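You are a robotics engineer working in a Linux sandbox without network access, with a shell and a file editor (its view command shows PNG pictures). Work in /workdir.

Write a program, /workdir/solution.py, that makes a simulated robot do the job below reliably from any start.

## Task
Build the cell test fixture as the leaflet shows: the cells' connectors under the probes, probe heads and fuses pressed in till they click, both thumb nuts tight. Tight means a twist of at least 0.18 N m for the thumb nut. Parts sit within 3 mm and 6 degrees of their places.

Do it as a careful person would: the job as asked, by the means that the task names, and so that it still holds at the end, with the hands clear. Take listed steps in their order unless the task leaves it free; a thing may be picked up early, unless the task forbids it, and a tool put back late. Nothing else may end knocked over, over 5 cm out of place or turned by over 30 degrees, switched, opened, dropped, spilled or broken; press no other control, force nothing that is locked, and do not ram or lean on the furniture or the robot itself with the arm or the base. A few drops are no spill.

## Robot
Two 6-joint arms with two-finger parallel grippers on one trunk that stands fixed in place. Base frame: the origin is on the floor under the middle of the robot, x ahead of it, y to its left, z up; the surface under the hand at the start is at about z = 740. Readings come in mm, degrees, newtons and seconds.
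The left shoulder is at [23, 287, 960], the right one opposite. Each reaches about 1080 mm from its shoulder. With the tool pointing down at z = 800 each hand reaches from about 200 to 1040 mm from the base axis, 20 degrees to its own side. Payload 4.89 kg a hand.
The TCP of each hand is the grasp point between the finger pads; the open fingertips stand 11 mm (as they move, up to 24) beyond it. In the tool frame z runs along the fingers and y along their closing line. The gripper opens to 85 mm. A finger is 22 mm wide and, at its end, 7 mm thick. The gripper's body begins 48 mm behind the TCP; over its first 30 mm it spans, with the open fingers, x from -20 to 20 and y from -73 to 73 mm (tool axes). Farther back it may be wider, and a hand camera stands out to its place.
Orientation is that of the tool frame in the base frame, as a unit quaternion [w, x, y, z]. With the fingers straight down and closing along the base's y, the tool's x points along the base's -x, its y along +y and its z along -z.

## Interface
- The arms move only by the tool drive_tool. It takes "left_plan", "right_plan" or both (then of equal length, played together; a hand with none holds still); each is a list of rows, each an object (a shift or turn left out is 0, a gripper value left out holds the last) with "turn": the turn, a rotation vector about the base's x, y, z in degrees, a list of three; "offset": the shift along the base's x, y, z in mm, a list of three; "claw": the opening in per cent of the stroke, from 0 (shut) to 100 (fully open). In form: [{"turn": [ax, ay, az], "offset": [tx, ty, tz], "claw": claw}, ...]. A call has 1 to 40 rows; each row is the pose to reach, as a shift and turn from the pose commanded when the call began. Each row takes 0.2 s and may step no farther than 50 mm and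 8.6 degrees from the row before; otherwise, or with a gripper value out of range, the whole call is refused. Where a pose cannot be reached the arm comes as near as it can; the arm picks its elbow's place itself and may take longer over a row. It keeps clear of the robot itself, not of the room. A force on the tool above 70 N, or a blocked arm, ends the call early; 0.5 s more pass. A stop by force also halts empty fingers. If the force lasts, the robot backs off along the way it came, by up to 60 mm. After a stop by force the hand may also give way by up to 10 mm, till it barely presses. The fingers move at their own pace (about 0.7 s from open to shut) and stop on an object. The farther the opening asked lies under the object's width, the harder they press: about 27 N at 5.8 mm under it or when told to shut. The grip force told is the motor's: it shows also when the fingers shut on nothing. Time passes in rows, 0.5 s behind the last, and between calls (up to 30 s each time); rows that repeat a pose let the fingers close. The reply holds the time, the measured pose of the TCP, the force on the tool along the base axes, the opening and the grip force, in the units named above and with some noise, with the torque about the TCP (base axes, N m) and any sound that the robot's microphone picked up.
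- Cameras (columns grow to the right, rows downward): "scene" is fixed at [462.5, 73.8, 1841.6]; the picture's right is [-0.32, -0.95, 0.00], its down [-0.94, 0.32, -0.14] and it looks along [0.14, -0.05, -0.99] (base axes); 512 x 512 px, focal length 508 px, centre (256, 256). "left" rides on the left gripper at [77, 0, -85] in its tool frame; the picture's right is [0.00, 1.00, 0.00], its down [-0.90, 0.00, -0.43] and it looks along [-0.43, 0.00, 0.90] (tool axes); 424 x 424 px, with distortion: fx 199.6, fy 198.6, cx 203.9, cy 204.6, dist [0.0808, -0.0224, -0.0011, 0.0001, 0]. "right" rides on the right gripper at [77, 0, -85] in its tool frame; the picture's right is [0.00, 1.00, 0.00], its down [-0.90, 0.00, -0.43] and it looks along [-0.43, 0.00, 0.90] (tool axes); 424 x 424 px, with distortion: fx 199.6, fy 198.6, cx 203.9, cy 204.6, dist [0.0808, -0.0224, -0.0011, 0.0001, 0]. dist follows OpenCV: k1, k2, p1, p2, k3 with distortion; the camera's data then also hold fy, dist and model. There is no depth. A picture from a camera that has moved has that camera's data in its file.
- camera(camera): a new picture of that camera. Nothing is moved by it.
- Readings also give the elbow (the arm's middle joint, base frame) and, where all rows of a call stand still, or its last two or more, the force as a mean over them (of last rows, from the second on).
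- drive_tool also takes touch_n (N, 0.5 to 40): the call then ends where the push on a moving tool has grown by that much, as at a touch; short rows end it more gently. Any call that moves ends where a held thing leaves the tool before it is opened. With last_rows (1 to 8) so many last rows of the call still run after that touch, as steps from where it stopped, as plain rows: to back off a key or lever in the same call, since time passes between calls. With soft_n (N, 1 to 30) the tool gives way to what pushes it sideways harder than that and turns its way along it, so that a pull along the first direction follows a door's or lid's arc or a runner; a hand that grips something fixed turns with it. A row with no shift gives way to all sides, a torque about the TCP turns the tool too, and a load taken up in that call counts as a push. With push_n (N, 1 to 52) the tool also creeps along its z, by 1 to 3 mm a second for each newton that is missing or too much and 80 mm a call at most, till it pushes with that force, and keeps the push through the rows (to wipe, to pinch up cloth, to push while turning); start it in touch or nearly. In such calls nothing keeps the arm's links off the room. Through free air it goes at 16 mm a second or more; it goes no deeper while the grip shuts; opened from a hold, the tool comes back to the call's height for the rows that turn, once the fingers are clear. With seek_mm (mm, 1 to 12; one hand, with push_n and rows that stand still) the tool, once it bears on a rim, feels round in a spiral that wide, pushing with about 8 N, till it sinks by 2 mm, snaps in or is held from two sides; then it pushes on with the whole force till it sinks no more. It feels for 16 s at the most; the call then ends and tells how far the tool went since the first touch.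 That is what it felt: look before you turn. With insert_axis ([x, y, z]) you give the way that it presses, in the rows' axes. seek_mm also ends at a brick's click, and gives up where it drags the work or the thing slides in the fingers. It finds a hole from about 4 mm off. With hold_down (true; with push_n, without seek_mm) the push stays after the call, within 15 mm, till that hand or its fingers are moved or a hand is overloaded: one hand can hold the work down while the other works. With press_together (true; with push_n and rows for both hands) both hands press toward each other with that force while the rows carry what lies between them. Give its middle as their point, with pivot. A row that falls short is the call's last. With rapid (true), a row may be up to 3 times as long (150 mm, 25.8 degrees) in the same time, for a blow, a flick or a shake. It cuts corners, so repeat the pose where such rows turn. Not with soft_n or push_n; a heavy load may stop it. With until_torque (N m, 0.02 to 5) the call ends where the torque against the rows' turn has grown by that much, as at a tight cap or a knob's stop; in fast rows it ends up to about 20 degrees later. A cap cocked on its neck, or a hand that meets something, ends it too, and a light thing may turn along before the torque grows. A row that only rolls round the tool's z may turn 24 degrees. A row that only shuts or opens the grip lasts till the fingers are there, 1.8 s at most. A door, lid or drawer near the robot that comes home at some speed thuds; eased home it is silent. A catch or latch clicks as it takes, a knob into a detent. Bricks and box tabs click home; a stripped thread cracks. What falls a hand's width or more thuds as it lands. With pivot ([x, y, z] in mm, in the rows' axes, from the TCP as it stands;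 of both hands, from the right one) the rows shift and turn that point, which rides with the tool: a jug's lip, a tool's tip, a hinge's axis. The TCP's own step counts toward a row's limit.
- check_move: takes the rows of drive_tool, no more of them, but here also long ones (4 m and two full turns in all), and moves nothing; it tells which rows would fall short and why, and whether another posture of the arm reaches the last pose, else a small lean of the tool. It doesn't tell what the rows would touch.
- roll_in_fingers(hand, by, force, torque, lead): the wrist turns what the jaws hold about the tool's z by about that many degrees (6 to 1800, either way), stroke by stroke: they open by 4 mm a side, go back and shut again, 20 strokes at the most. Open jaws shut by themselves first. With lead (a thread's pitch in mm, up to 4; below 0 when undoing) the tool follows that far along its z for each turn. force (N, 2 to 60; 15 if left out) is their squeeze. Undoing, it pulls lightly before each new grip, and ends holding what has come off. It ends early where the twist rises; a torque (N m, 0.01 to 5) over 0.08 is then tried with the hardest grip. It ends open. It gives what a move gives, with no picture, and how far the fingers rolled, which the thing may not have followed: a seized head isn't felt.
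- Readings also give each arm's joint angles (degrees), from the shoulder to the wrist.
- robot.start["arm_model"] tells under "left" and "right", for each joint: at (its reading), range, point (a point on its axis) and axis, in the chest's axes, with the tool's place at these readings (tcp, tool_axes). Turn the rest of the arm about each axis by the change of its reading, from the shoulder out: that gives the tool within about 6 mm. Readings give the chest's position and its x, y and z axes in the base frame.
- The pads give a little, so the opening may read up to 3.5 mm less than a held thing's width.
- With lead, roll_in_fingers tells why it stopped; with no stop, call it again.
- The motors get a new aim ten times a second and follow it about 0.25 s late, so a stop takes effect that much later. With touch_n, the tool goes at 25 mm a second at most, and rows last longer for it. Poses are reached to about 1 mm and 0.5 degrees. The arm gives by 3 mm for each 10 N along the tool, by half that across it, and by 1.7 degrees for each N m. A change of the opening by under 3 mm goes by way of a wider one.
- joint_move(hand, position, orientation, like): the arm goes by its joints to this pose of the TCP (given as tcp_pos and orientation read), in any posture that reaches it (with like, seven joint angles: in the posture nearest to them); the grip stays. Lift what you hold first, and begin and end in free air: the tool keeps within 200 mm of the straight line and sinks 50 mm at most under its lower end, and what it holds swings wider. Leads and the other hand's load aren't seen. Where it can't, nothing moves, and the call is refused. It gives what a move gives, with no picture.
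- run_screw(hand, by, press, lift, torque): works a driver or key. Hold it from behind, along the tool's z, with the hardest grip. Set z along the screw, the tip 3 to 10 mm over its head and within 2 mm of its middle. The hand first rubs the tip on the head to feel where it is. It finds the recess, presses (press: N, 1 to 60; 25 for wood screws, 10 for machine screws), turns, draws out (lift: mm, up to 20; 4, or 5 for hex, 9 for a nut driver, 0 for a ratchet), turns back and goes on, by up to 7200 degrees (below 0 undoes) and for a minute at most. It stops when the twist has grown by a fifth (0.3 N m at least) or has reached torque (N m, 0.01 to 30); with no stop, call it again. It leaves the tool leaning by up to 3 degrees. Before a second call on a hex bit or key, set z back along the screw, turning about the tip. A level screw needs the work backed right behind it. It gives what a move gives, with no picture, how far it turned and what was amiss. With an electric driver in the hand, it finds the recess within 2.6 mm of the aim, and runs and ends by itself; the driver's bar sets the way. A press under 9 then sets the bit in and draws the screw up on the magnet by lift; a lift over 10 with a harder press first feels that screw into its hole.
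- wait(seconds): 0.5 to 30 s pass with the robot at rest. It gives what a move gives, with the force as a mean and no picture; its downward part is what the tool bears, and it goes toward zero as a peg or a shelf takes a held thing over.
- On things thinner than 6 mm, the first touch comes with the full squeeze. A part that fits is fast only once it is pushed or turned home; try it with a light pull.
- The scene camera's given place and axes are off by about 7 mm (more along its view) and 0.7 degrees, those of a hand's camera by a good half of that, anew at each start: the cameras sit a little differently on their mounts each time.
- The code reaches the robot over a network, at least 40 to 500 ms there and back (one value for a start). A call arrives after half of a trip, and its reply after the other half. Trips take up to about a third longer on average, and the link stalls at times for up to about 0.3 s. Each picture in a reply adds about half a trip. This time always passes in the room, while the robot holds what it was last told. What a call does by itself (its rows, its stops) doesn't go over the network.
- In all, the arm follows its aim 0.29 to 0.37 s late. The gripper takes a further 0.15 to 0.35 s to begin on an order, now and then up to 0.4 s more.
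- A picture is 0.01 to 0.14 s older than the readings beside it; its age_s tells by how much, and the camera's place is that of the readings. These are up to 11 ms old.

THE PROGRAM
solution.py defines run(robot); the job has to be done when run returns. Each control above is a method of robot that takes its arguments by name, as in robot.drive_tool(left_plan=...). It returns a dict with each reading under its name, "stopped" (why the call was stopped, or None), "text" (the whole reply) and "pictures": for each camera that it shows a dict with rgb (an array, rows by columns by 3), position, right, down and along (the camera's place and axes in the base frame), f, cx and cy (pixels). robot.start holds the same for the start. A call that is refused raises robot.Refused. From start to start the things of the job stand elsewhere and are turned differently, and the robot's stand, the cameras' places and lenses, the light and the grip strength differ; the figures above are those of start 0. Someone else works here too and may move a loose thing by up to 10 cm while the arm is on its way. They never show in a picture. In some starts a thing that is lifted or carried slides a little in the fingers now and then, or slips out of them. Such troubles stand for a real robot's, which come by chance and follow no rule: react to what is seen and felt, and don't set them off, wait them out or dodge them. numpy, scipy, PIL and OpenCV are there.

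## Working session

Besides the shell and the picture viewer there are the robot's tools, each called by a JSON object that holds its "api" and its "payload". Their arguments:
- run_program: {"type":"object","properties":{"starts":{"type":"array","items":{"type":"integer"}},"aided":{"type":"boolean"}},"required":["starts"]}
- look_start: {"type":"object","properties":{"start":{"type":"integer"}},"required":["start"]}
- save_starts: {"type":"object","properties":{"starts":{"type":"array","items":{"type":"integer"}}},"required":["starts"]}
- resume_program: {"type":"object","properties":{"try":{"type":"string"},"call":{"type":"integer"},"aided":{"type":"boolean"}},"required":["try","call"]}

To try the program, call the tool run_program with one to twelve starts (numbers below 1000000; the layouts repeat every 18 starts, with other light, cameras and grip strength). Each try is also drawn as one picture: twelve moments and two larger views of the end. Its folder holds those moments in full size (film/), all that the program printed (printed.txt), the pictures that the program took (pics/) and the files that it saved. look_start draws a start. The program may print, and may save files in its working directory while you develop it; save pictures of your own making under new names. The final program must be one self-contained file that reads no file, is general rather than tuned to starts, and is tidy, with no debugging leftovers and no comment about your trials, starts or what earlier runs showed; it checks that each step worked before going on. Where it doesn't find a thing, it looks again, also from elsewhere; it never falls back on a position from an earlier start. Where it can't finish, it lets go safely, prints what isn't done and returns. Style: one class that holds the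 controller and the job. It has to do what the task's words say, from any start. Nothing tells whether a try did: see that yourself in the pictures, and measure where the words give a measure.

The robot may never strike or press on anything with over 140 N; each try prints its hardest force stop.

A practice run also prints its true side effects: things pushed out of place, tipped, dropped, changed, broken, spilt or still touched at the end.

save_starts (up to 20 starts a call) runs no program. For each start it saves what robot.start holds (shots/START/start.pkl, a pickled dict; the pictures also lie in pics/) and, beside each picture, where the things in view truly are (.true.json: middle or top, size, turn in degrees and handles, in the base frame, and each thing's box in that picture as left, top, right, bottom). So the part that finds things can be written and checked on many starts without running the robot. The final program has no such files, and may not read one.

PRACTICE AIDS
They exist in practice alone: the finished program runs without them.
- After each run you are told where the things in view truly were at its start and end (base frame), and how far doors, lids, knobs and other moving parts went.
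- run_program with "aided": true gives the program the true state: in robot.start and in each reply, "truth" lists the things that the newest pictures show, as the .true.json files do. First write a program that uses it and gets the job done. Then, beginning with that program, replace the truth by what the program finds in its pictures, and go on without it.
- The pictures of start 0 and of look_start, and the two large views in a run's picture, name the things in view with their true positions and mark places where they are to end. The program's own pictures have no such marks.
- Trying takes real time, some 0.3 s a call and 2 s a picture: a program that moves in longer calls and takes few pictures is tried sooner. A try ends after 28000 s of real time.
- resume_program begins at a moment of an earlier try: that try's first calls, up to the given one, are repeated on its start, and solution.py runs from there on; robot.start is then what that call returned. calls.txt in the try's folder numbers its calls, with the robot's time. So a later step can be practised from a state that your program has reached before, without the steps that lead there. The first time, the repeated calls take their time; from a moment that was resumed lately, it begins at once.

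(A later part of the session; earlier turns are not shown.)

View /workdir/tmp/a.png

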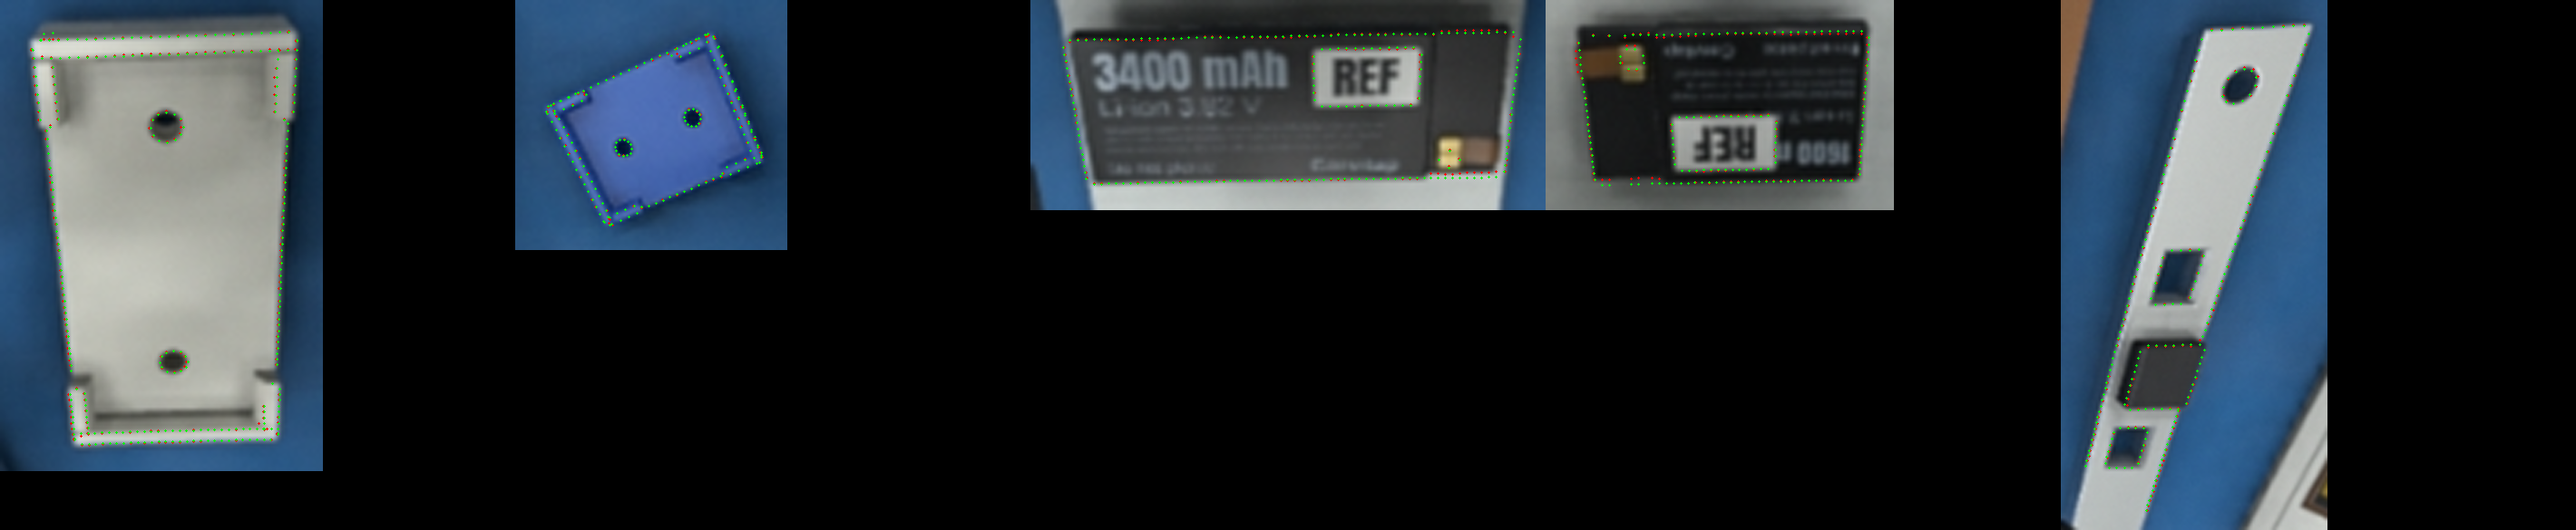

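```bash
cd /workdir && ls -la . src tmp runs && cat src/a_geometry.py
```

```text
.:
total 40
drwxr-xr-x  8 agent agent 4096 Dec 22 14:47 .
drwxr-xr-x 22 root  root  4096 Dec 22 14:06 ..
drwxr-xr-x  2 agent agent 4096 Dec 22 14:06 pics
drwxr-xr-x 17 agent agent 4096 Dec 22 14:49 runs
drwxr-xr-x 20 agent agent 4096 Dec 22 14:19 shots
-rw-r--r--  1 agent agent 2912 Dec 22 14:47 solution.py
drwxr-xr-x  2 agent agent 4096 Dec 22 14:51 src
drwxr-xr-x  3 agent agent 4096 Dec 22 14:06 start0
drwxr-xr-x  2 agent agent 4096 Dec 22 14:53 tmp

runs:
total 68
drwxr-xr-x 17 agent agent 4096 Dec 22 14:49 .
drwxr-xr-x  8 agent agent 4096 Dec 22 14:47 ..
drwxr-xr-x  3 agent agent 4096 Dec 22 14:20 002_start1
drwxr-xr-x  4 agent agent 4096 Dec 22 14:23 003_start4
drwxr-xr-x  4 agent agent 4096 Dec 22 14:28 004_start4
drwxr-xr-x  4 agent agent 4096 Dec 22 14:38 005_start4
drwxr-xr-x  4 agent agent 4096 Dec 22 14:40 006_start4
drwxr-xr-x  4 agent agent 4096 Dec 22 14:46 007_start4
drwxr-xr-x  4 agent agent 4096 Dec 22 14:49 008_start18
drwxr-xr-x  4 agent agent 4096 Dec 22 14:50 008_start19
drwxr-xr-x  4 agent agent 4096 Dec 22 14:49 008_start20
drwxr-xr-x  4 agent agent 4096 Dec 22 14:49 008_start21
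drwxr-xr-x  4 agent agent 4096 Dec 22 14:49 008_start22
drwxr-xr-x  4 agent agent 4096 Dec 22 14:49 008_start23
drwxr-xr-x  4 agent agent 4096 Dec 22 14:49 008_start24
drwxr-xr-x  4 agent agent 4096 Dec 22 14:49 008_start25
drwxr-xr-x  4 agent agent 4096 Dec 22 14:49 008_start26

src:
total 16
drwxr-xr-x 2 agent agent 4096 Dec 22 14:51 .
drwxr-xr-x 8 agent agent 4096 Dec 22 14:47 ..
-rw-r--r-- 1 agent agent 8092 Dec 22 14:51 a_geometry.py

tmp:
total 16180
drwxr-xr-x 2 agent agent    4096 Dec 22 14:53 .
drwxr-xr-x 8 agent agent    4096 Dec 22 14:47 ..
-rw-r--r-- 1 agent agent  682584 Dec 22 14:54 a.png
-rw-r--r-- 1 agent agent    1676 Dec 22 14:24 base_x.py
-rw-r--r-- 1 agent agent    1845 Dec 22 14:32 cal0.py
-rw-r--r-- 1 agent agent     641 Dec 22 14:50 data.py
-rw-r--r-- 1 agent agent     396 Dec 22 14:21 geo.py
-rw-r--r-- 1 agent agent 1498034 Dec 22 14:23 leaf0.png
-rw-r--r-- 1 agent agent 1382670 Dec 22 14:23 leaf1.png
-rw-r--r-- 1 agent agent 1176199 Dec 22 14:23 leaf2.png
-rw-r--r-- 1 agent agent    1466 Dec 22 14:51 m_base.py
-rw-r--r-- 1 agent agent    1331 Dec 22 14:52 m_base2.py
-rw-r--r-- 1 agent agent    1949 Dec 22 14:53 m_parts.py
-rw-r--r-- 1 agent agent    3259 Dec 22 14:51 meas.py
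-rw-r--r-- 1 agent agent     842 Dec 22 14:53 mounts.pkl
-rw-r--r-- 1 agent agent    1380 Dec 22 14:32 ortho.py
-rw-r--r-- 1 agent agent 2151630 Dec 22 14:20 s0.png
-rw-r--r-- 1 agent agent 2072363 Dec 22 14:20 s4.png
-rw-r--r-- 1 agent agent 2184292 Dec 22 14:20 scenes0.png
-rw-r--r-- 1 agent agent 2156141 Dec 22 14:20 scenes1.png
-rw-r--r-- 1 agent agent 2226979 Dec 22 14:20 scenes2.png
-rw-r--r-- 1 agent agent  957295 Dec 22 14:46 sheet.png
-rw-r--r-- 1 agent agent     760 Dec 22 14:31 sheet.py
-rw-r--r-- 1 agent agent     998 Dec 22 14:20 tr.py
-rw-r--r-- 1 agent agent     200 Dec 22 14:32 x4.npy
"""Builds the cell test fixture with two arms, guided by their cameras and force readings."""
from collections import namedtuple
from itertools import product
from types import SimpleNamespace

import cv2
import numpy as np
from scipy.ndimage import map_coordinates
from scipy.optimize import least_squares
from scipy.spatial.transform import Rotation

# ---------------------------------------------------------------- poses (4 x 4, mm and degrees)


def shift(x=0.0, y=0.0, z=0.0):
    pose = np.eye(4)
    pose[:3, 3] = x, y, z
    return pose


def turn(x=0.0, y=0.0, z=0.0):
    pose = np.eye(4)
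    pose[:3, :3] = cv2.Rodrigues(np.radians([x, y, z], dtype=float))[0]
    return pose


def motion(values):
    return shift(*values[:3]) @ turn(*values[3:6])


def inverse(pose):
    return np.linalg.inv(pose)


def carry(pose, points):
    return np.asarray(points) @ pose[:3, :3].T + pose[:3, 3]


def turn_between(start, end):
    return Rotation.from_matrix(end[:3, :3] @ start[:3, :3].T).as_rotvec(degrees=True)


def yaw_of(pose):
    return np.degrees(np.arctan2(pose[1, 0], pose[0, 0]))


def length(vector):
    return np.linalg.norm(vector, axis=-1)


def wrapped(angle):
    return (angle + 180.0) % 360.0 - 180.0


# ---------------------------------------------------------------- shapes

Block = namedtuple("Block", "round x y wide deep foot top tone")


def box(x, y, wide, deep, foot, top, tone):
    return Block(False, x, y, wide, deep, foot, top, tone)


def disc(x, y, across, foot, top, tone):
    return Block(True, x, y, across, across, foot, top, tone)


def rim(block, z, step):
    """Points round a block at height z, and the way that the edge runs at each."""
    a, b = block.wide / 2, block.deep / 2
    if block.round:
        angle = np.linspace(0, 2 * np.pi, max(12, int(2 * np.pi * a / step)), endpoint=False)
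        flat = a * np.c_[np.cos(angle), np.sin(angle)]
        ways = np.c_[-np.sin(angle), np.cos(angle), 0 * angle]
        return np.c_[flat + [block.x, block.y], 0 * angle + z], ways
    corners = np.array([[-a, -b, 0], [a, -b, 0], [a, b, 0], [-a, b, 0]]) + [block.x, block.y, z]
    return joined(line(p, q, step) for p, q in zip(corners, np.roll(corners, -1, 0)))


def line(start, end, step):
    span = length(end - start)
    count = max(1, int((span - 1.5) / step))
    share = (0.75 + (np.arange(count) + 0.5) / count * (span - 1.5)) / span
    return start + share[:, None] * (end - start), np.tile((end - start) / span, (count, 1))


def joined(pairs):
    return tuple(np.concatenate(column) for column in zip(*pairs))


def edges(blocks, eye, step, sides):
    """The edges of a shape for a camera at eye: all tops and, with sides, flanks and feet."""
    found = []
    for block in blocks:
        found.append(rim(block, block.top, step))
        if not sides or block.top - block.foot < 5:
            continue
        found.append(rim(block, block.foot, step))
        if block.round:
            away = eye[:2] - [block.x, block.y]
            spread = np.arccos(min(1.0, block.wide / 2 / max(length(away), 1e-6)))
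            angle = np.arctan2(away[1], away[0]) + np.array([spread, -spread])
            uprights = block.wide / 2 * np.c_[np.cos(angle), np.sin(angle)]
        else:
            uprights = np.array(list(product((-0.5, 0.5), repeat=2))) * [block.wide, block.deep]
        for x, y in uprights + [block.x, block.y]:
            found.append(line(np.array([x, y, block.foot]), np.array([x, y, block.top]), step))
    return joined(found)


def hidden(points, eye, blocks, margin):
    """Which points lie behind one of the blocks, these grown by margin, as seen from eye."""
    ray = eye - points
    ray[np.abs(ray) < 1e-9] = 1e-9
    result = np.zeros(len(points), bool)
    for block in blocks:
        if block.top == block.foot:
            continue
        half = np.array([block.wide, block.deep, block.top - block.foot]) / 2 + margin
        start = points - [block.x, block.y, (block.top + block.foot) / 2]
        one, two = (-half - start) / ray, (half - start) / ray
        enter, leave = np.minimum(one, two), np.maximum(one, two)
        if block.round:
            square = (ray[:, :2] ** 2).sum(1)
            middle = -(ray[:, :2] * start[:, :2]).sum(1) / square
            inside = middle ** 2 - ((start[:, :2] ** 2).sum(1) - half[0] ** 2) / square
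            span = np.sign(inside) * np.sqrt(np.abs(inside))
            enter[:, :2], leave[:, :2] = (middle - span)[:, None], (middle + span)[:, None]
        result |= np.maximum(enter.max(1), 0) < np.minimum(leave.min(1), 1)
    return result


# ---------------------------------------------------------------- cameras


def camera_pose(view, mount=None):
    return view.given @ motion(view.mount if mount is None else mount)


def project(view, points, mount=None):
    local = carry(inverse(camera_pose(view, mount)), points)
    depth = np.maximum(local[..., 2], 1.0)
    a, b = np.clip(local[..., 0] / depth, -1.5, 1.5), np.clip(local[..., 1] / depth, -1.5, 1.5)
    k1, k2, p1, p2 = view.dist[:4]
    square = a * a + b * b
    scale = 1 + k1 * square + k2 * square * square
    return view.centre + view.focal * np.stack(
        [a * scale + 2 * p1 * a * b + p2 * (square + 2 * a * a),
         b * scale + 2 * p2 * a * b + p1 * (square + 2 * b * b)], -1)


def make_view(picture, mount):
    given = np.eye(4)
    axes = np.array([picture["right"], picture["down"], picture["along"]], float).T
    given[:3, :3], given[:3, 3] = Rotation.from_matrix(axes).as_matrix(), picture["position"]
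    return SimpleNamespace(
        rgb=np.asarray(picture["rgb"], np.float32), given=given, mount=mount, blockers=[],
        focal=np.array([picture["f"], picture.get("fy", picture["f"])]),
        centre=np.array([picture["cx"], picture["cy"]]), dist=picture.get("dist", np.zeros(5)))


def trace(view, blocks, pose, reach, sides=False, blockers=()):
    """Looks for a shape's edges within reach pixels of where they are expected."""
    eye = camera_pose(view)[:3, 3]
    own_eye = carry(inverse(pose), eye)
    points, ways = edges(blocks, own_eye, max(1.0, 2 * length(own_eye) / view.focal[0]), sides)
    placed = carry(pose, points)
    pixels = project(view, placed)
    seen = ~hidden(points, own_eye, blocks, -0.05)
    seen &= ((pixels > reach + 3) & (pixels < view.rgb.shape[0] - reach - 4)).all(1)
    for other, where in [*view.blockers, *blockers]:
        back = inverse(where)
        seen &= ~hidden(carry(back, placed), carry(back, eye), other, 0.5)
    along = project(view, carry(pose, points + 0.1 * ways)) - pixels
    seen &= length(along) > 0.3 * 0.1 * view.focal[0] / length(placed - eye)
    points, pixels, along = points[seen], pixels[seen], along[seen]
    normals = along[:, ::-1] * [1, -1] / length(along)[:, None]
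    steps = np.arange(-reach - 1, reach + 1.01, 0.25)
    spots = pixels[:, None] + steps[:, None] * normals[:, None]
    colours = np.stack([map_coordinates(view.rgb[..., channel], spots.T[::-1], order=1).T
                        for channel in range(3)], -1)
    slope = length(colours[:, 6:] - colours[:, :-6]) / 1.5
    before, middle, after = slope[:, :-2], slope[:, 1:-1], slope[:, 2:]
    offsets = steps[4:-4]
    merit = np.where((middle >= before) & (middle > after) & (middle > 6),
                     np.sqrt(middle) * np.exp(-(offsets / reach) ** 2), 0)
    best = np.arange(len(points)), merit.argmax(1)
    bend = np.minimum(before[best] - 2 * middle[best] + after[best], -1e-6)
    offset = offsets[best[1]] + 0.125 * (before[best] - after[best]) / bend
    met = merit[best] > 0
    return SimpleNamespace(
        view=view, sought=len(points), points=points[met], normals=normals[met],
        pixels=(pixels + offset[:, None] * normals)[met],
        weights=np.sqrt(np.minimum(middle[best] / 40, 1))[met])


def misses(traced, pose, mount=None):
    """How many pixels each traced edge point lies from the shape at this pose."""
    expected = project(traced.view, carry(pose, traced.points), mount)
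    return ((expected - traced.pixels) * traced.normals).sum(1)
```

```bash
cd /workdir && cat tmp/meas.py tmp/data.py tmp/sheet.py tmp/base_x.py tmp/ortho.py; cat solution.py | head -150
```

```text
import sys,pickle; sys.path[:0]=['tmp','src']
from a_geometry import *
from data import *
def finger_blocks(w):
    return [box(0,s*(w/2+9),24,20,-25,26,'') for s in(1,-1)]+[box(0,s*(w/2+16),42,44,-80,-10,'') for s in(1,-1)]+[box(0,0,70,80,-140,-45,'')]
def mk(p,mount):
    v=make_view(p,mount)
    tool=v.given@inverse(np.array([[0,-.9031,-.4295,77],[1,0,0,0],[0,-.4295,.9031,-85],[0,0,0,1.]]))
    v.blockers=[(finger_blocks(85),tool)]; return v
def draw(view,tr,pose,z=4,pad=8):
    uv=project(view,carry(pose,tr.points)); lo=np.maximum(uv.min(0)-pad,0).astype(int); hi=(uv.max(0)+pad).astype(int)
    im=cv2.resize(view.rgb[lo[1]:hi[1],lo[0]:hi[0]].astype(np.uint8),None,fx=z,fy=z,interpolation=cv2.INTER_CUBIC)
    for a,b in zip(uv,tr.pixels):
        cv2.circle(im,tuple(((b-lo+.5)*z-.5).round().astype(int).tolist()),1,(255,0,0),-1)
        cv2.circle(im,tuple(((a-lo+.5)*z-.5).round().astype(int).tolist()),1,(0,255,0),-1)
    return im
def sheet(ims,n,out):
    h=max(i.shape[0] for i in ims); w=max(i.shape[1] for i in ims)
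    ims=[np.pad(i,((0,h-i.shape[0]),(0,w-i.shape[1]),(0,0))) for i in ims]
    while len(ims)%n: ims.append(np.zeros_like(ims[0]))
    cv2.imwrite(out,np.vstack([np.hstack(ims[i:i+n]) for i in range(0,len(ims),n)])[...,::-1])
def measure(groups,make,par,free,fitmount=False,sides=False,reaches=(4,3,2,2,1.5,1.5),mp=None,sym=False):
    """groups: list of dict(views,pose=[x,y,yaw],z,mount). returns par"""
    par=dict(par)
    def P(g,q): return shift(q[0],q[1],g['z'])@turn(z=q[2])
    for it,reach in enumerate(reaches):
        fr=free if it>0 else []
        B=make(**par); TR=[]
        for g in groups:
            for v in g['views']:
                t=trace(v,B,P(g,g['pose']),reach,sides)
                eye=carry(inverse(P(g,g['pose'])),camera_pose(v)[:3,3]); st=max(1.0,2*length(eye)/v.focal[0])
                allp=edges(B,eye,st,sides)[0]
                from scipy.spatial import cKDTree
                idx=cKDTree(allp).query(t.points)[1]; D=[]
                for k in fr:
                    for e in (1e-4,-1e-4):
                        q=edges(make(**{**par,k:par[k]+e}),eye,st,sides)[0]
                        if len(q)==len(allp): break
                    D.append((q-allp)[idx]/e)
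                TR.append((g,t,t.points.copy(),np.array(D).reshape(len(fr),len(idx),3)))
        n=len(fr); ng=len(groups); m=9 if fitmount else 3
        def res(x):
            r=[]
            for g,t,p0,D in TR:
                i=[id(a) for a in groups].index(id(g)); q=x[n+m*i:n+m*i+m]
                t.points=p0+np.tensordot(x[:n],D,1)
                r.append(misses(t,P(g,g['pose']+q[:3]),g['mount']+q[3:] if fitmount else None)*t.weights)
            return np.concatenate(r+[x*.02])
        r=least_squares(res,np.zeros(n+m*ng),loss='cauchy',f_scale=reach/6,max_nfev=12)
        res(r.x)
        for k,d in zip(fr,r.x): par[k]+=d
        for i,g in enumerate(groups):
            q=r.x[n+m*i:n+m*i+m]; g['pose']=g['pose']+q[:3]
            if fitmount: g['mount']+=q[3:]
    print({k:round(float(v),2) for k,v in par.items()},'med',np.median(abs(r.fun)).round(3))
    for g in groups: print('  pose',g['pose'].round(2),'mount',g['mount'].round(2))
    return par,[(t,P(g,g['pose'])) for g,t,_,_ in TR]
import json,glob,cv2,numpy as np,os,re
def load(run):
    out=[]
    for f in sorted(glob.glob(run+'/pics/*.png')):
        p=json.load(open(f[:-4]+'.json')); p={k:(np.array(v,float) if isinstance(v,list) else v) for k,v in p.items()}
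        p['rgb']=np.ascontiguousarray(cv2.imread(f)[...,::-1]); p['hand']=os.path.basename(f)[4:-4]; p['n']=int(os.path.basename(f)[:3]); out.append(p)
    return out
def truth(start):
    T={}
    for c in ['scene','left','right']:
        for t in json.load(open(f'/workdir/shots/{start%18}/pics/000_{c}.true.json'))['things']:
            T[(t['name'],tuple(t['centre']))]=t
    return list(T.values())
import sys,pickle,cv2,numpy as np
L=pickle.load(open(sys.argv[1],'rb'))
def sheet(ims,n,out):
    h=max(i.shape[0] for i in ims); w=max(i.shape[1] for i in ims)
    ims=[np.pad(i,((0,h-i.shape[0]),(0,w-i.shape[1]),(0,0))) for i in ims]
    while len(ims)%n: ims.append(np.zeros_like(ims[0]))
    cv2.imwrite(out,np.vstack([np.hstack(ims[i:i+n]) for i in range(0,len(ims),n)])[...,::-1])
if __name__=='__main__':
    idx=eval(sys.argv[2]); x0,y0,x1,y1=eval(sys.argv[3]); z=float(sys.argv[4]); n=int(sys.argv[5])
    ims=[]
    for i in idx:
        im=cv2.resize(L[i]['rgb'][y0:y1,x0:x1],None,fx=z,fy=z,interpolation=cv2.INTER_CUBIC)
        cv2.putText(im,f"{i} {L[i].get('tag','')}",(4,14),0,.5,(255,255,0),1); ims.append(im)
    sheet(ims,n,'tmp/sheet.png')
import numpy as np, time, pickle
from scipy.spatial.transform import Rotation as Rot
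DOWN=np.diag([-1.,1,-1])
def Rz(a): return Rot.from_euler('z',a,degrees=True).as_matrix()
def Ry(a): return Rot.from_euler('y',a,degrees=True).as_matrix()
def Rx(a): return Rot.from_euler('x',a,degrees=True).as_matrix()
class X:
    def __init__(s,robot):
        s.r=robot; s.last=robot.start; s.log=[]
        s.truth={}
    def rot(s,q): return Rot.from_quat([q[1],q[2],q[3],q[0]]).as_matrix()
    def pose(s,h): return np.array(s.last[h+'_tcp_pos']),s.rot(s.last[h+'_orientation'])
    def move(s,h,p,R,claw=None,hold=1,step=45,**k):
        p0,R0=s.pose(h); p=np.array(p,float)
        d=p-p0; rv=Rot.from_matrix(R@R0.T).as_rotvec(degrees=True)
        n=int(max(np.linalg.norm(d)/step,np.linalg.norm(rv)/8))+1
        rows=[dict(offset=list(d*min(i,n)/n),turn=list(rv*min(i,n)/n)) for i in range(1,n+1+hold)]
        if claw is not None:
            for r in rows: r['claw']=claw
        s.last=s.r.drive_tool(**{h+'_plan':rows},**k)
        p1,R1=s.pose(h)
        print('move',h,p.round(1),'err',(p1-p).round(1),Rot.from_matrix(R1@R.T).as_rotvec(degrees=True).round(2),s.last['stopped'],'F',s.last[h+'_force'],'w',s.last[h+'_width'],s.last[h+'_grasp_force'])
    def wait(s,h,t=0.5):
        s.last=s.r.wait(seconds=t); print('  wait',s.last[h+'_tcp_pos'],s.last[h+'_orientation'],s.last[h+'_force'])
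    def pic(s,h,tag=''):
        r=s.r.camera(camera=h); p=dict(r['pictures'][h]); p['tag']=tag; p['hand']=h; p['read']={k:v for k,v in s.last.items() if k not in('pictures','text','truth')}
        s.log.append(p); return p
    def save(s): pickle.dump(s.log,open('log.pkl','wb'))
import sys,pickle,cv2,numpy as np
from scipy.spatial.transform import Rotation as Rot
def proj(p,P,x):
    R=np.array([p['right'],p['down'],p['along']]).T
    o=p['position']+R@x[:3]; R=R@Rot.from_rotvec(x[3:6],degrees=True).as_matrix()
    c=(P-o)@R; a=c[...,0]/c[...,2]; b=c[...,1]/c[...,2]; k1,k2,p1,p2,_=p['dist']; r=a*a+b*b; s=1+k1*r+k2*r*r
    return np.stack([p['f']*(a*s+2*p1*a*b+p2*(r+2*a*a))+p['cx'],p['fy']*(b*s+p1*(r+2*b*b)+2*p2*a*b)+p['cy']],-1)
def ortho(p,x,c,yaw,z,hx,hy,s,grid=10):
    u,v=np.meshgrid(np.arange(-hx*s,hx*s+1)/s,-np.arange(-hy*s,hy*s+1)/s); a=np.radians(yaw)
    P=np.stack([c[0]+u*np.cos(a)-v*np.sin(a),c[1]+u*np.sin(a)+v*np.cos(a),z+0*u],-1)
    im=cv2.remap(p['rgb'],proj(p,P,x).astype(np.float32),None,cv2.INTER_CUBIC)
    for gx in range(-(hx//grid)*grid,hx+1,grid):
        for gy in range(-(hy//grid)*grid,hy+1,grid):
            cv2.circle(im,(int((gx+hx)*s),int((hy-gy)*s)),1 if gx and gy else 2,(0,255,0),-1)
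    return im
if __name__=='__main__':
    L=pickle.load(open('runs/004_start4/log.pkl','rb')); x=np.load('tmp/x4.npy')
    tz=np.array([0,-.43,.9]); x[:3]-=tz*(x[:3]@tz)/(tz@tz); print(x)
    a=[np.hstack([ortho(L[i],x,(703,140),-90,z,120,75,3.5) for i in (3,8)]) for z in (756,)]
    a+=[np.hstack([ortho(L[i],x,(703,140),-90,z,120,75,3.5) for i in (4,6)]) for z in (756,)]
    cv2.imwrite('tmp/a.png',np.vstack(a)[...,::-1])
import numpy as np, time, pickle
from scipy.spatial.transform import Rotation as Rot
DOWN=np.diag([-1.,1,-1])
def Rz(a): return Rot.from_euler('z',a,degrees=True).as_matrix()
def Ry(a): return Rot.from_euler('y',a,degrees=True).as_matrix()
def Rx(a): return Rot.from_euler('x',a,degrees=True).as_matrix()
class X:
    def __init__(s,robot):
        s.r=robot; s.last=robot.start; s.log=[]
        s.truth={}
    def rot(s,q): return Rot.from_quat([q[1],q[2],q[3],q[0]]).as_matrix()
    def pose(s,h): return np.array(s.last[h+'_tcp_pos']),s.rot(s.last[h+'_orientation'])
    def move(s,h,p,R,claw=None,hold=1,step=45,**k):
        p0,R0=s.pose(h); p=np.array(p,float)
        d=p-p0; rv=Rot.from_matrix(R@R0.T).as_rotvec(degrees=True)
        n=int(max(np.linalg.norm(d)/step,np.linalg.norm(rv)/8))+1
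        rows=[dict(offset=list(d*min(i,n)/n),turn=list(rv*min(i,n)/n)) for i in range(1,n+1+hold)]
        if claw is not None:
            for r in rows: r['claw']=claw
        s.last=s.r.drive_tool(**{h+'_plan':rows},**k)
        p1,R1=s.pose(h)
        print('move',h,p.round(1),'err',(p1-p).round(1),Rot.from_matrix(R1@R.T).as_rotvec(degrees=True).round(2),s.last['stopped'],'F',s.last[h+'_force'],'w',s.last[h+'_width'],s.last[h+'_grasp_force'])
    def wait(s,h,t=0.5):
        s.last=s.r.wait(seconds=t); print('  wait',s.last[h+'_tcp_pos'],s.last[h+'_orientation'],s.last[h+'_force'])
    def pic(s,h,tag=''):
        r=s.r.camera(camera=h); p=dict(r['pictures'][h]); p['tag']=tag; p['hand']=h; p['read']={k:v for k,v in s.last.items() if k not in('pictures','text','truth')}
        s.log.append(p); return p
    def save(s): pickle.dump(s.log,open('log.pkl','wb'))
def run(robot):
    x=X(robot)
    T={}
    def note():
        for t in robot.camera(camera='scene')['truth']: T[(t['name'],tuple(t['centre']))]=t
    x.move('right',[430,-480,1020],DOWN,100)
    x.move('left',[430,480,1020],DOWN,100)
    r=robot.camera(camera='scene'); p=dict(r['pictures']['scene']); p.update(tag='scene',hand='scene',truth=r['truth']); x.log.append(p)
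    def pic(h,tag):
        r=robot.camera(camera=h); p=dict(r['pictures'][h]); p.update(tag=tag,hand=h,truth=r['truth'],read={k:v for k,v in x.last.items() if k not in('pictures','text','truth')}); x.log.append(p)
    def thing(n):
        for p in x.log:
            for t in p['truth']:
                if t['name']==n: return t
    for h,s in (('left',1),('right',-1)):
        for (a,b,yaw) in ((560,430,0),(820,430,0),(800,130,0),(560,130,0)):
            x.move(h,[a,s*b,960],Rz(yaw)@DOWN); pic(h,'survey')
        t=thing('fixture base' if h=='left' else 'parts holder'); c=np.array(t['centre'][:2])
        b=np.array([60,420*s]); d=np.linalg.norm(c-b); c=b+(c-b)*min(1,860/d)
        for yaw,z in ((-100,880),(0,850),(100,880),(0,920)):
            x.move(h,[c[0],c[1],z],Rz(yaw)@DOWN); pic(h,'cal')
        x.move(h,[430,480*s,1020],DOWN)
    x.save()
```

```bash
cd /workdir && cat tmp/m_parts.py tmp/m_base2.py tmp/tr.py; ls runs/008_start18 runs/008_start18/pics; cat shots/0/pics/000_scene.true.json | head -c 3000
```

```text
from meas import *
M=pickle.load(open('tmp/mounts.pkl','rb'))
L=pickle.load(open('runs/004_start4/log.pkl','rb')); m=M[4]
def G(idx,pose,z=740,m=m): return [dict(views=[mk(L[i],m) for i in idx],pose=np.array(pose,float),z=z,mount=m)]
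ims=[]
def nest(W,D,h,fl,t,ll,hy,hd,hx):
    return [box(0,0,W,D,0,fl,'')]+[box(0,s*(D-t)/2,W,t,fl,h,'') for s in(1,-1)]+[box(a*(W-t)/2,s*(D-ll)/2,t,ll,fl,h,'') for a in(1,-1) for s in(1,-1)]+[disc(hx,s*hy,hd,fl,fl,'') for s in(1,-1)]
par=dict(W=48,D=99,h=14,fl=8,t=4,ll=18,hy=30,hd=6.5,hx=0)
par,T=measure(G([9,10,11,7,8],(624,315,72)),nest,par,list(par),reaches=(3,2,2,1.5,1.5)); ims+=[draw(T[1][0].view,*T[1])]
par.update(W=49,D=69,hy=15)
par,T=measure(G([1],(643,457,113)),nest,par,[],reaches=(3,2,2,1.5,1.5)); 
S=[p for p in load('runs/008_start23') if p['hand']=='left'][1:9]
g=[dict(views=[mk(p,M[23]) for p in S],pose=np.array([782,391.5,22]),z=740,mount=M[23])]
par,T=measure(g,nest,par,list(par),reaches=(3,2,2,1.5,1.5)); T.sort(key=lambda t:-len(t[0].points)); ims+=[draw(T[0][0].view,*T[0])]
def cell(W,D,h,lx,ly,lw,ld,gx,gy,gw):
    return [box(0,0,W,D,0,h,''),box(lx,ly,lw,ld,h,h,''),box(gx,gy,gw,gw,h,h,'')]
par=dict(W=88,D=37,h=5,lx=15,ly=9,lw=21,ld=14,gx=34,gy=-13,gw=6)
par,T=measure(G([15,16,17],(762,481,1),754),cell,par,list(par),reaches=(3,3,2,2,1.5,1.5)); ims+=[draw(T[0][0].view,*T[0])]
par.update(W=58,D=38,lx=0,gx=19)
par,T=measure(G([18,19,20],(764,395,1),754),cell,par,list(par),reaches=(3,3,2,2,1.5,1.5)); ims+=[draw(T[0][0].view,*T[0])]
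def bar(W,D,h,kw,kd,kh,h1,h2,hd,w1,w2,ww,wd,wy):
    return [box(0,0,W,D,0,h,''),box(0,0,kw,kd,h,kh,''),disc(h1,0,hd,h,h,''),disc(h2,0,hd,h,h,''),box(w1,wy,ww,wd,h,h,''),box(w2,wy,ww,wd,h,h,'')]
par=dict(W=208,D=28,h=10,kw=22,kd=22,kh=18,h1=-90,h2=90,hd=9,w1=-33,w2=33,ww=18,wd=14,wy=0)
par,T=measure(G([21,22,23,24,3,5,6,1,2],(821,75,-89)),bar,par,list(par),reaches=(3,3,2,2,1.5,1.5)); ims+=[draw(T[4][0].view,*T[4],z=3)]
sheet(ims,5,'tmp/a.png')
from meas import *
import io,contextlib
def base(px,qy,pt,ptd,dt,dd,x1,y1,y2,x2,y3,y4,h=16,fh=31):
    return [box(0,0,219.6,134.7,0,h,''),box(-50,-58.5,95.6,12.3,h,h,''),box(61,-47.5,86,30,h,fh,''),
      box(40,-44.5,20.8,8.8,fh,fh,''),box(82,-44.5,20.8,8.8,fh,fh,''),box(40,-58.1,24.2,8.3,fh,fh,''),box(82,-58.1,24.2,8.3,fh,fh,''),
      disc(px,qy,ptd,h,pt,''),disc(-px,qy,ptd,h,pt,'')]+[disc(x,y,dd,h,dt,'') for x,y in((x1,y1),(x1,y2),(x2,y3),(x2,y4))]
par=dict(px=90,qy=42.5,pt=71,ptd=4,dt=22,dd=3,x1=-45.5,y1=41,y2=-20.5,x2=23.5,y3=41,y4=10.5)
L=pickle.load(open('runs/004_start4/log.pkl','rb')); m=np.array([-1,-5.45,-1.25,0.01,.2,-.1])
G=[dict(views=[mk(p,m) for p in L[:9]],pose=np.array([702.1,140.9,-90]),z=740,mount=m)]
M={}
for s in (18,19,20,21,23,24,25,26):
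    L=[p for p in load(f'runs/008_start{s}') if p['hand']=='left'][1:9]; t=[t for t in truth(s) if t['name']=='fixture base'][0]
    m=np.zeros(6); g=dict(views=[mk(p,m) for p in L],pose=np.array(t['centre'][:2]+[t['yaw']]),z=740,mount=m)
    with contextlib.redirect_stdout(io.StringIO()): measure([g],base,par,[],True,reaches=(8,6,4,3,2))
    G.append(g); M[s]=m
par,T=measure(G,base,par,list(par),True,reaches=(2,2,1.5,1.5))
M[4]=G[0]['mount']
pickle.dump(M,open('tmp/mounts.pkl','wb'))
sheet([draw(T[i][0].view,*T[i],z=3) for i in (3,4)],2,'tmp/a.png')
import json,pickle,numpy as np
from collections import defaultdict
D=defaultdict(list)
for i in range(18):
    s=pickle.load(open(f'shots/{i}/start.pkl','rb'))
    T={}
    for c in ['scene','left','right']:
        for t in json.load(open(f'shots/{i}/pics/000_{c}.true.json'))['things']:
            T[(t['name'],tuple(t.get('centre',[])))]=t
    p=s['pictures']
    print(i,len(T),'scene',p['scene']['position'],p['scene']['f'],'L',s['left_tcp_pos'],'R',s['right_tcp_pos'], p['left']['f'],p['left']['cx'],p['left']['cy'],p['right']['f'],s['chest position'],p['left']['rgb'].shape,p['scene']['rgb'].shape)
    for t in T.values(): D[t['name']].append((i,t))
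for n,l in D.items():
    print(n,len(l))
    c=np.array([t['centre'] for i,t in l]); print('  range',c.min(0),c.max(0)); print('  sizes',set(tuple(t['size']) for i,t in l), set(t['tilt'] for i,t in l), set(k for i,t in l for k in t))
    if len(l)<=18: print('  ',[(i,int(t['centre'][0]),int(t['centre'][1]),int(t['yaw'])) for i,t in l])
runs/008_start18:
calls.txt
film
film.png
pics
printed.txt
solution.py

runs/008_start18/pics:
000_left.json
000_left.png
000_right.json
000_right.png
000_scene.json
000_scene.png
003_scene.json
003_scene.png
005_left.json
005_left.png
007_left.json
007_left.png
010_left.json
010_left.png
012_left.json
012_left.png
015_left.json
015_left.png
017_left.json
017_left.png
020_left.json
020_left.png
022_left.json
022_left.png
026_right.json
026_right.png
028_right.json
028_right.png
031_right.json
031_right.png
033_right.json
033_right.png
{"time_s": 0.0, "things": [{"name": "fixture base", "centre": [605.0, 306.0, 776.0], "size": [220.0, 135.0, 72.0], "yaw": -16.0, "tilt": 0, "foot_top_z": [740.0, 812.0], "box": [98, 254, 131, 344]}, {"name": "long cell nest", "centre": [676.0, 465.0, 747.0], "size": [48.0, 99.0, 14.0], "yaw": 88.0, "tilt": 0, "foot_top_z": [740.0, 754.0], "box": [35, 272, 69, 323]}, {"name": "long reference cell", "centre": [827.0, 406.0, 756.0], "size": [88.0, 37.0, 5.0], "yaw": -11.0, "tilt": 0, "foot_top_z": [754.0, 759.0], "box": [48, 204, 68, 245]}, {"name": "short cell nest", "centre": [558.0, 132.0, 747.0], "size": [49.0, 69.0, 14.0], "yaw": 98.0, "tilt": 0, "foot_top_z": [740.0, 754.0], "box": [206, 287, 232, 318]}, {"name": "short reference cell", "centre": [811.0, 321.0, 756.0], "size": [58.0, 38.0, 5.0], "yaw": -11.0, "tilt": 0, "foot_top_z": [754.0, 759.0], "box": [87, 205, 107, 232]}, {"name": "probe bar", "centre":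 [764.0, 113.0, 749.0], "size": [208.0, 28.0, 18.0], "yaw": 30.0, "tilt": 0, "foot_top_z": [740.0, 758.0], "box": [155, 174, 232, 243]}, {"name": "spacer sleeve", "centre": [541.0, -158.0, 753.0], "size": [18.0, 18.0, 26.0], "yaw": 35.0, "tilt": 0, "foot_top_z": [740.0, 766.0], "box": [338, 257, 348, 267]}, {"name": "clamp bush", "centre": [841.0, -232.0, 745.0], "size": [22.0, 22.0, 10.0], "yaw": -94.0, "tilt": 0, "foot_top_z": [740.0, 750.0], "box": [321, 124, 331, 135]}, {"name": "spacer sleeve", "centre": [540.0, 13.0, 753.0], "size": [18.0, 18.0, 26.0], "yaw": -10.0, "tilt": 0, "foot_top_z": [740.0, 766.0], "box": [265, 283, 273, 292]}, {"name": "clamp bush", "centre": [791.0, -321.0, 745.0], "size": [22.0, 22.0, 10.0], "yaw": -72.0, "tilt": 0, "foot_top_z": [740.0, 750.0], "box": [365, 131, 375, 142]}, {"name": "thumb nut", "centre": [562.0, -232.0, 750.0], "size": [28.0, 28.0, 21.0], "yaw": -87.0, "tilt": 0, "foot_top_z": [740.0, 761.0], "box": [364, 235, 378, 248]}, {"name": "probe head", "centre": [520.0, -30.0, 759.0], "size": [26.0, 20.0, 38.0], "yaw": 38.0, "tilt": 0, "foot_top_z": [740.0, 778.0], "box": [284, 282, 299, 296]}, {"name": "thumb nut", "centre": [834.0, -180.0, 750.0], "size": [28.0, 28.0, 21.0], "yaw": 47.0, "tilt": 0, "foot_top_z": [740.0, 761.0], "box": [300, 131, 312, 144]}, {"name": "probe head", "centre": [739.0, -8.0, 759.0], "size": [26.0, 20.0, 38.0], "yaw": 48.0, "tilt": 0, "foot_top_z": [740.0, 778.0], "box": [241, 192, 255, 205]}, {"name": "red fuse plug", "centre": [698.0, -175.0, 755.0], "size": [26.0, 12.0, 30.0], "yaw": 177.0, "tilt": 0, "foot_top_z": [740.0, 770.0], "box": [321, 186, 330, 199]}, {"name": "yellow fuse plug", "centre": [681.0, -314.0, 755.0], "size": [26.0, 12.0, 30.0], "yaw": 150.0, "tilt": 0, "foot_top_z": [740.0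, 770.0], "box": [383, 173, 391, 186]}]}
```

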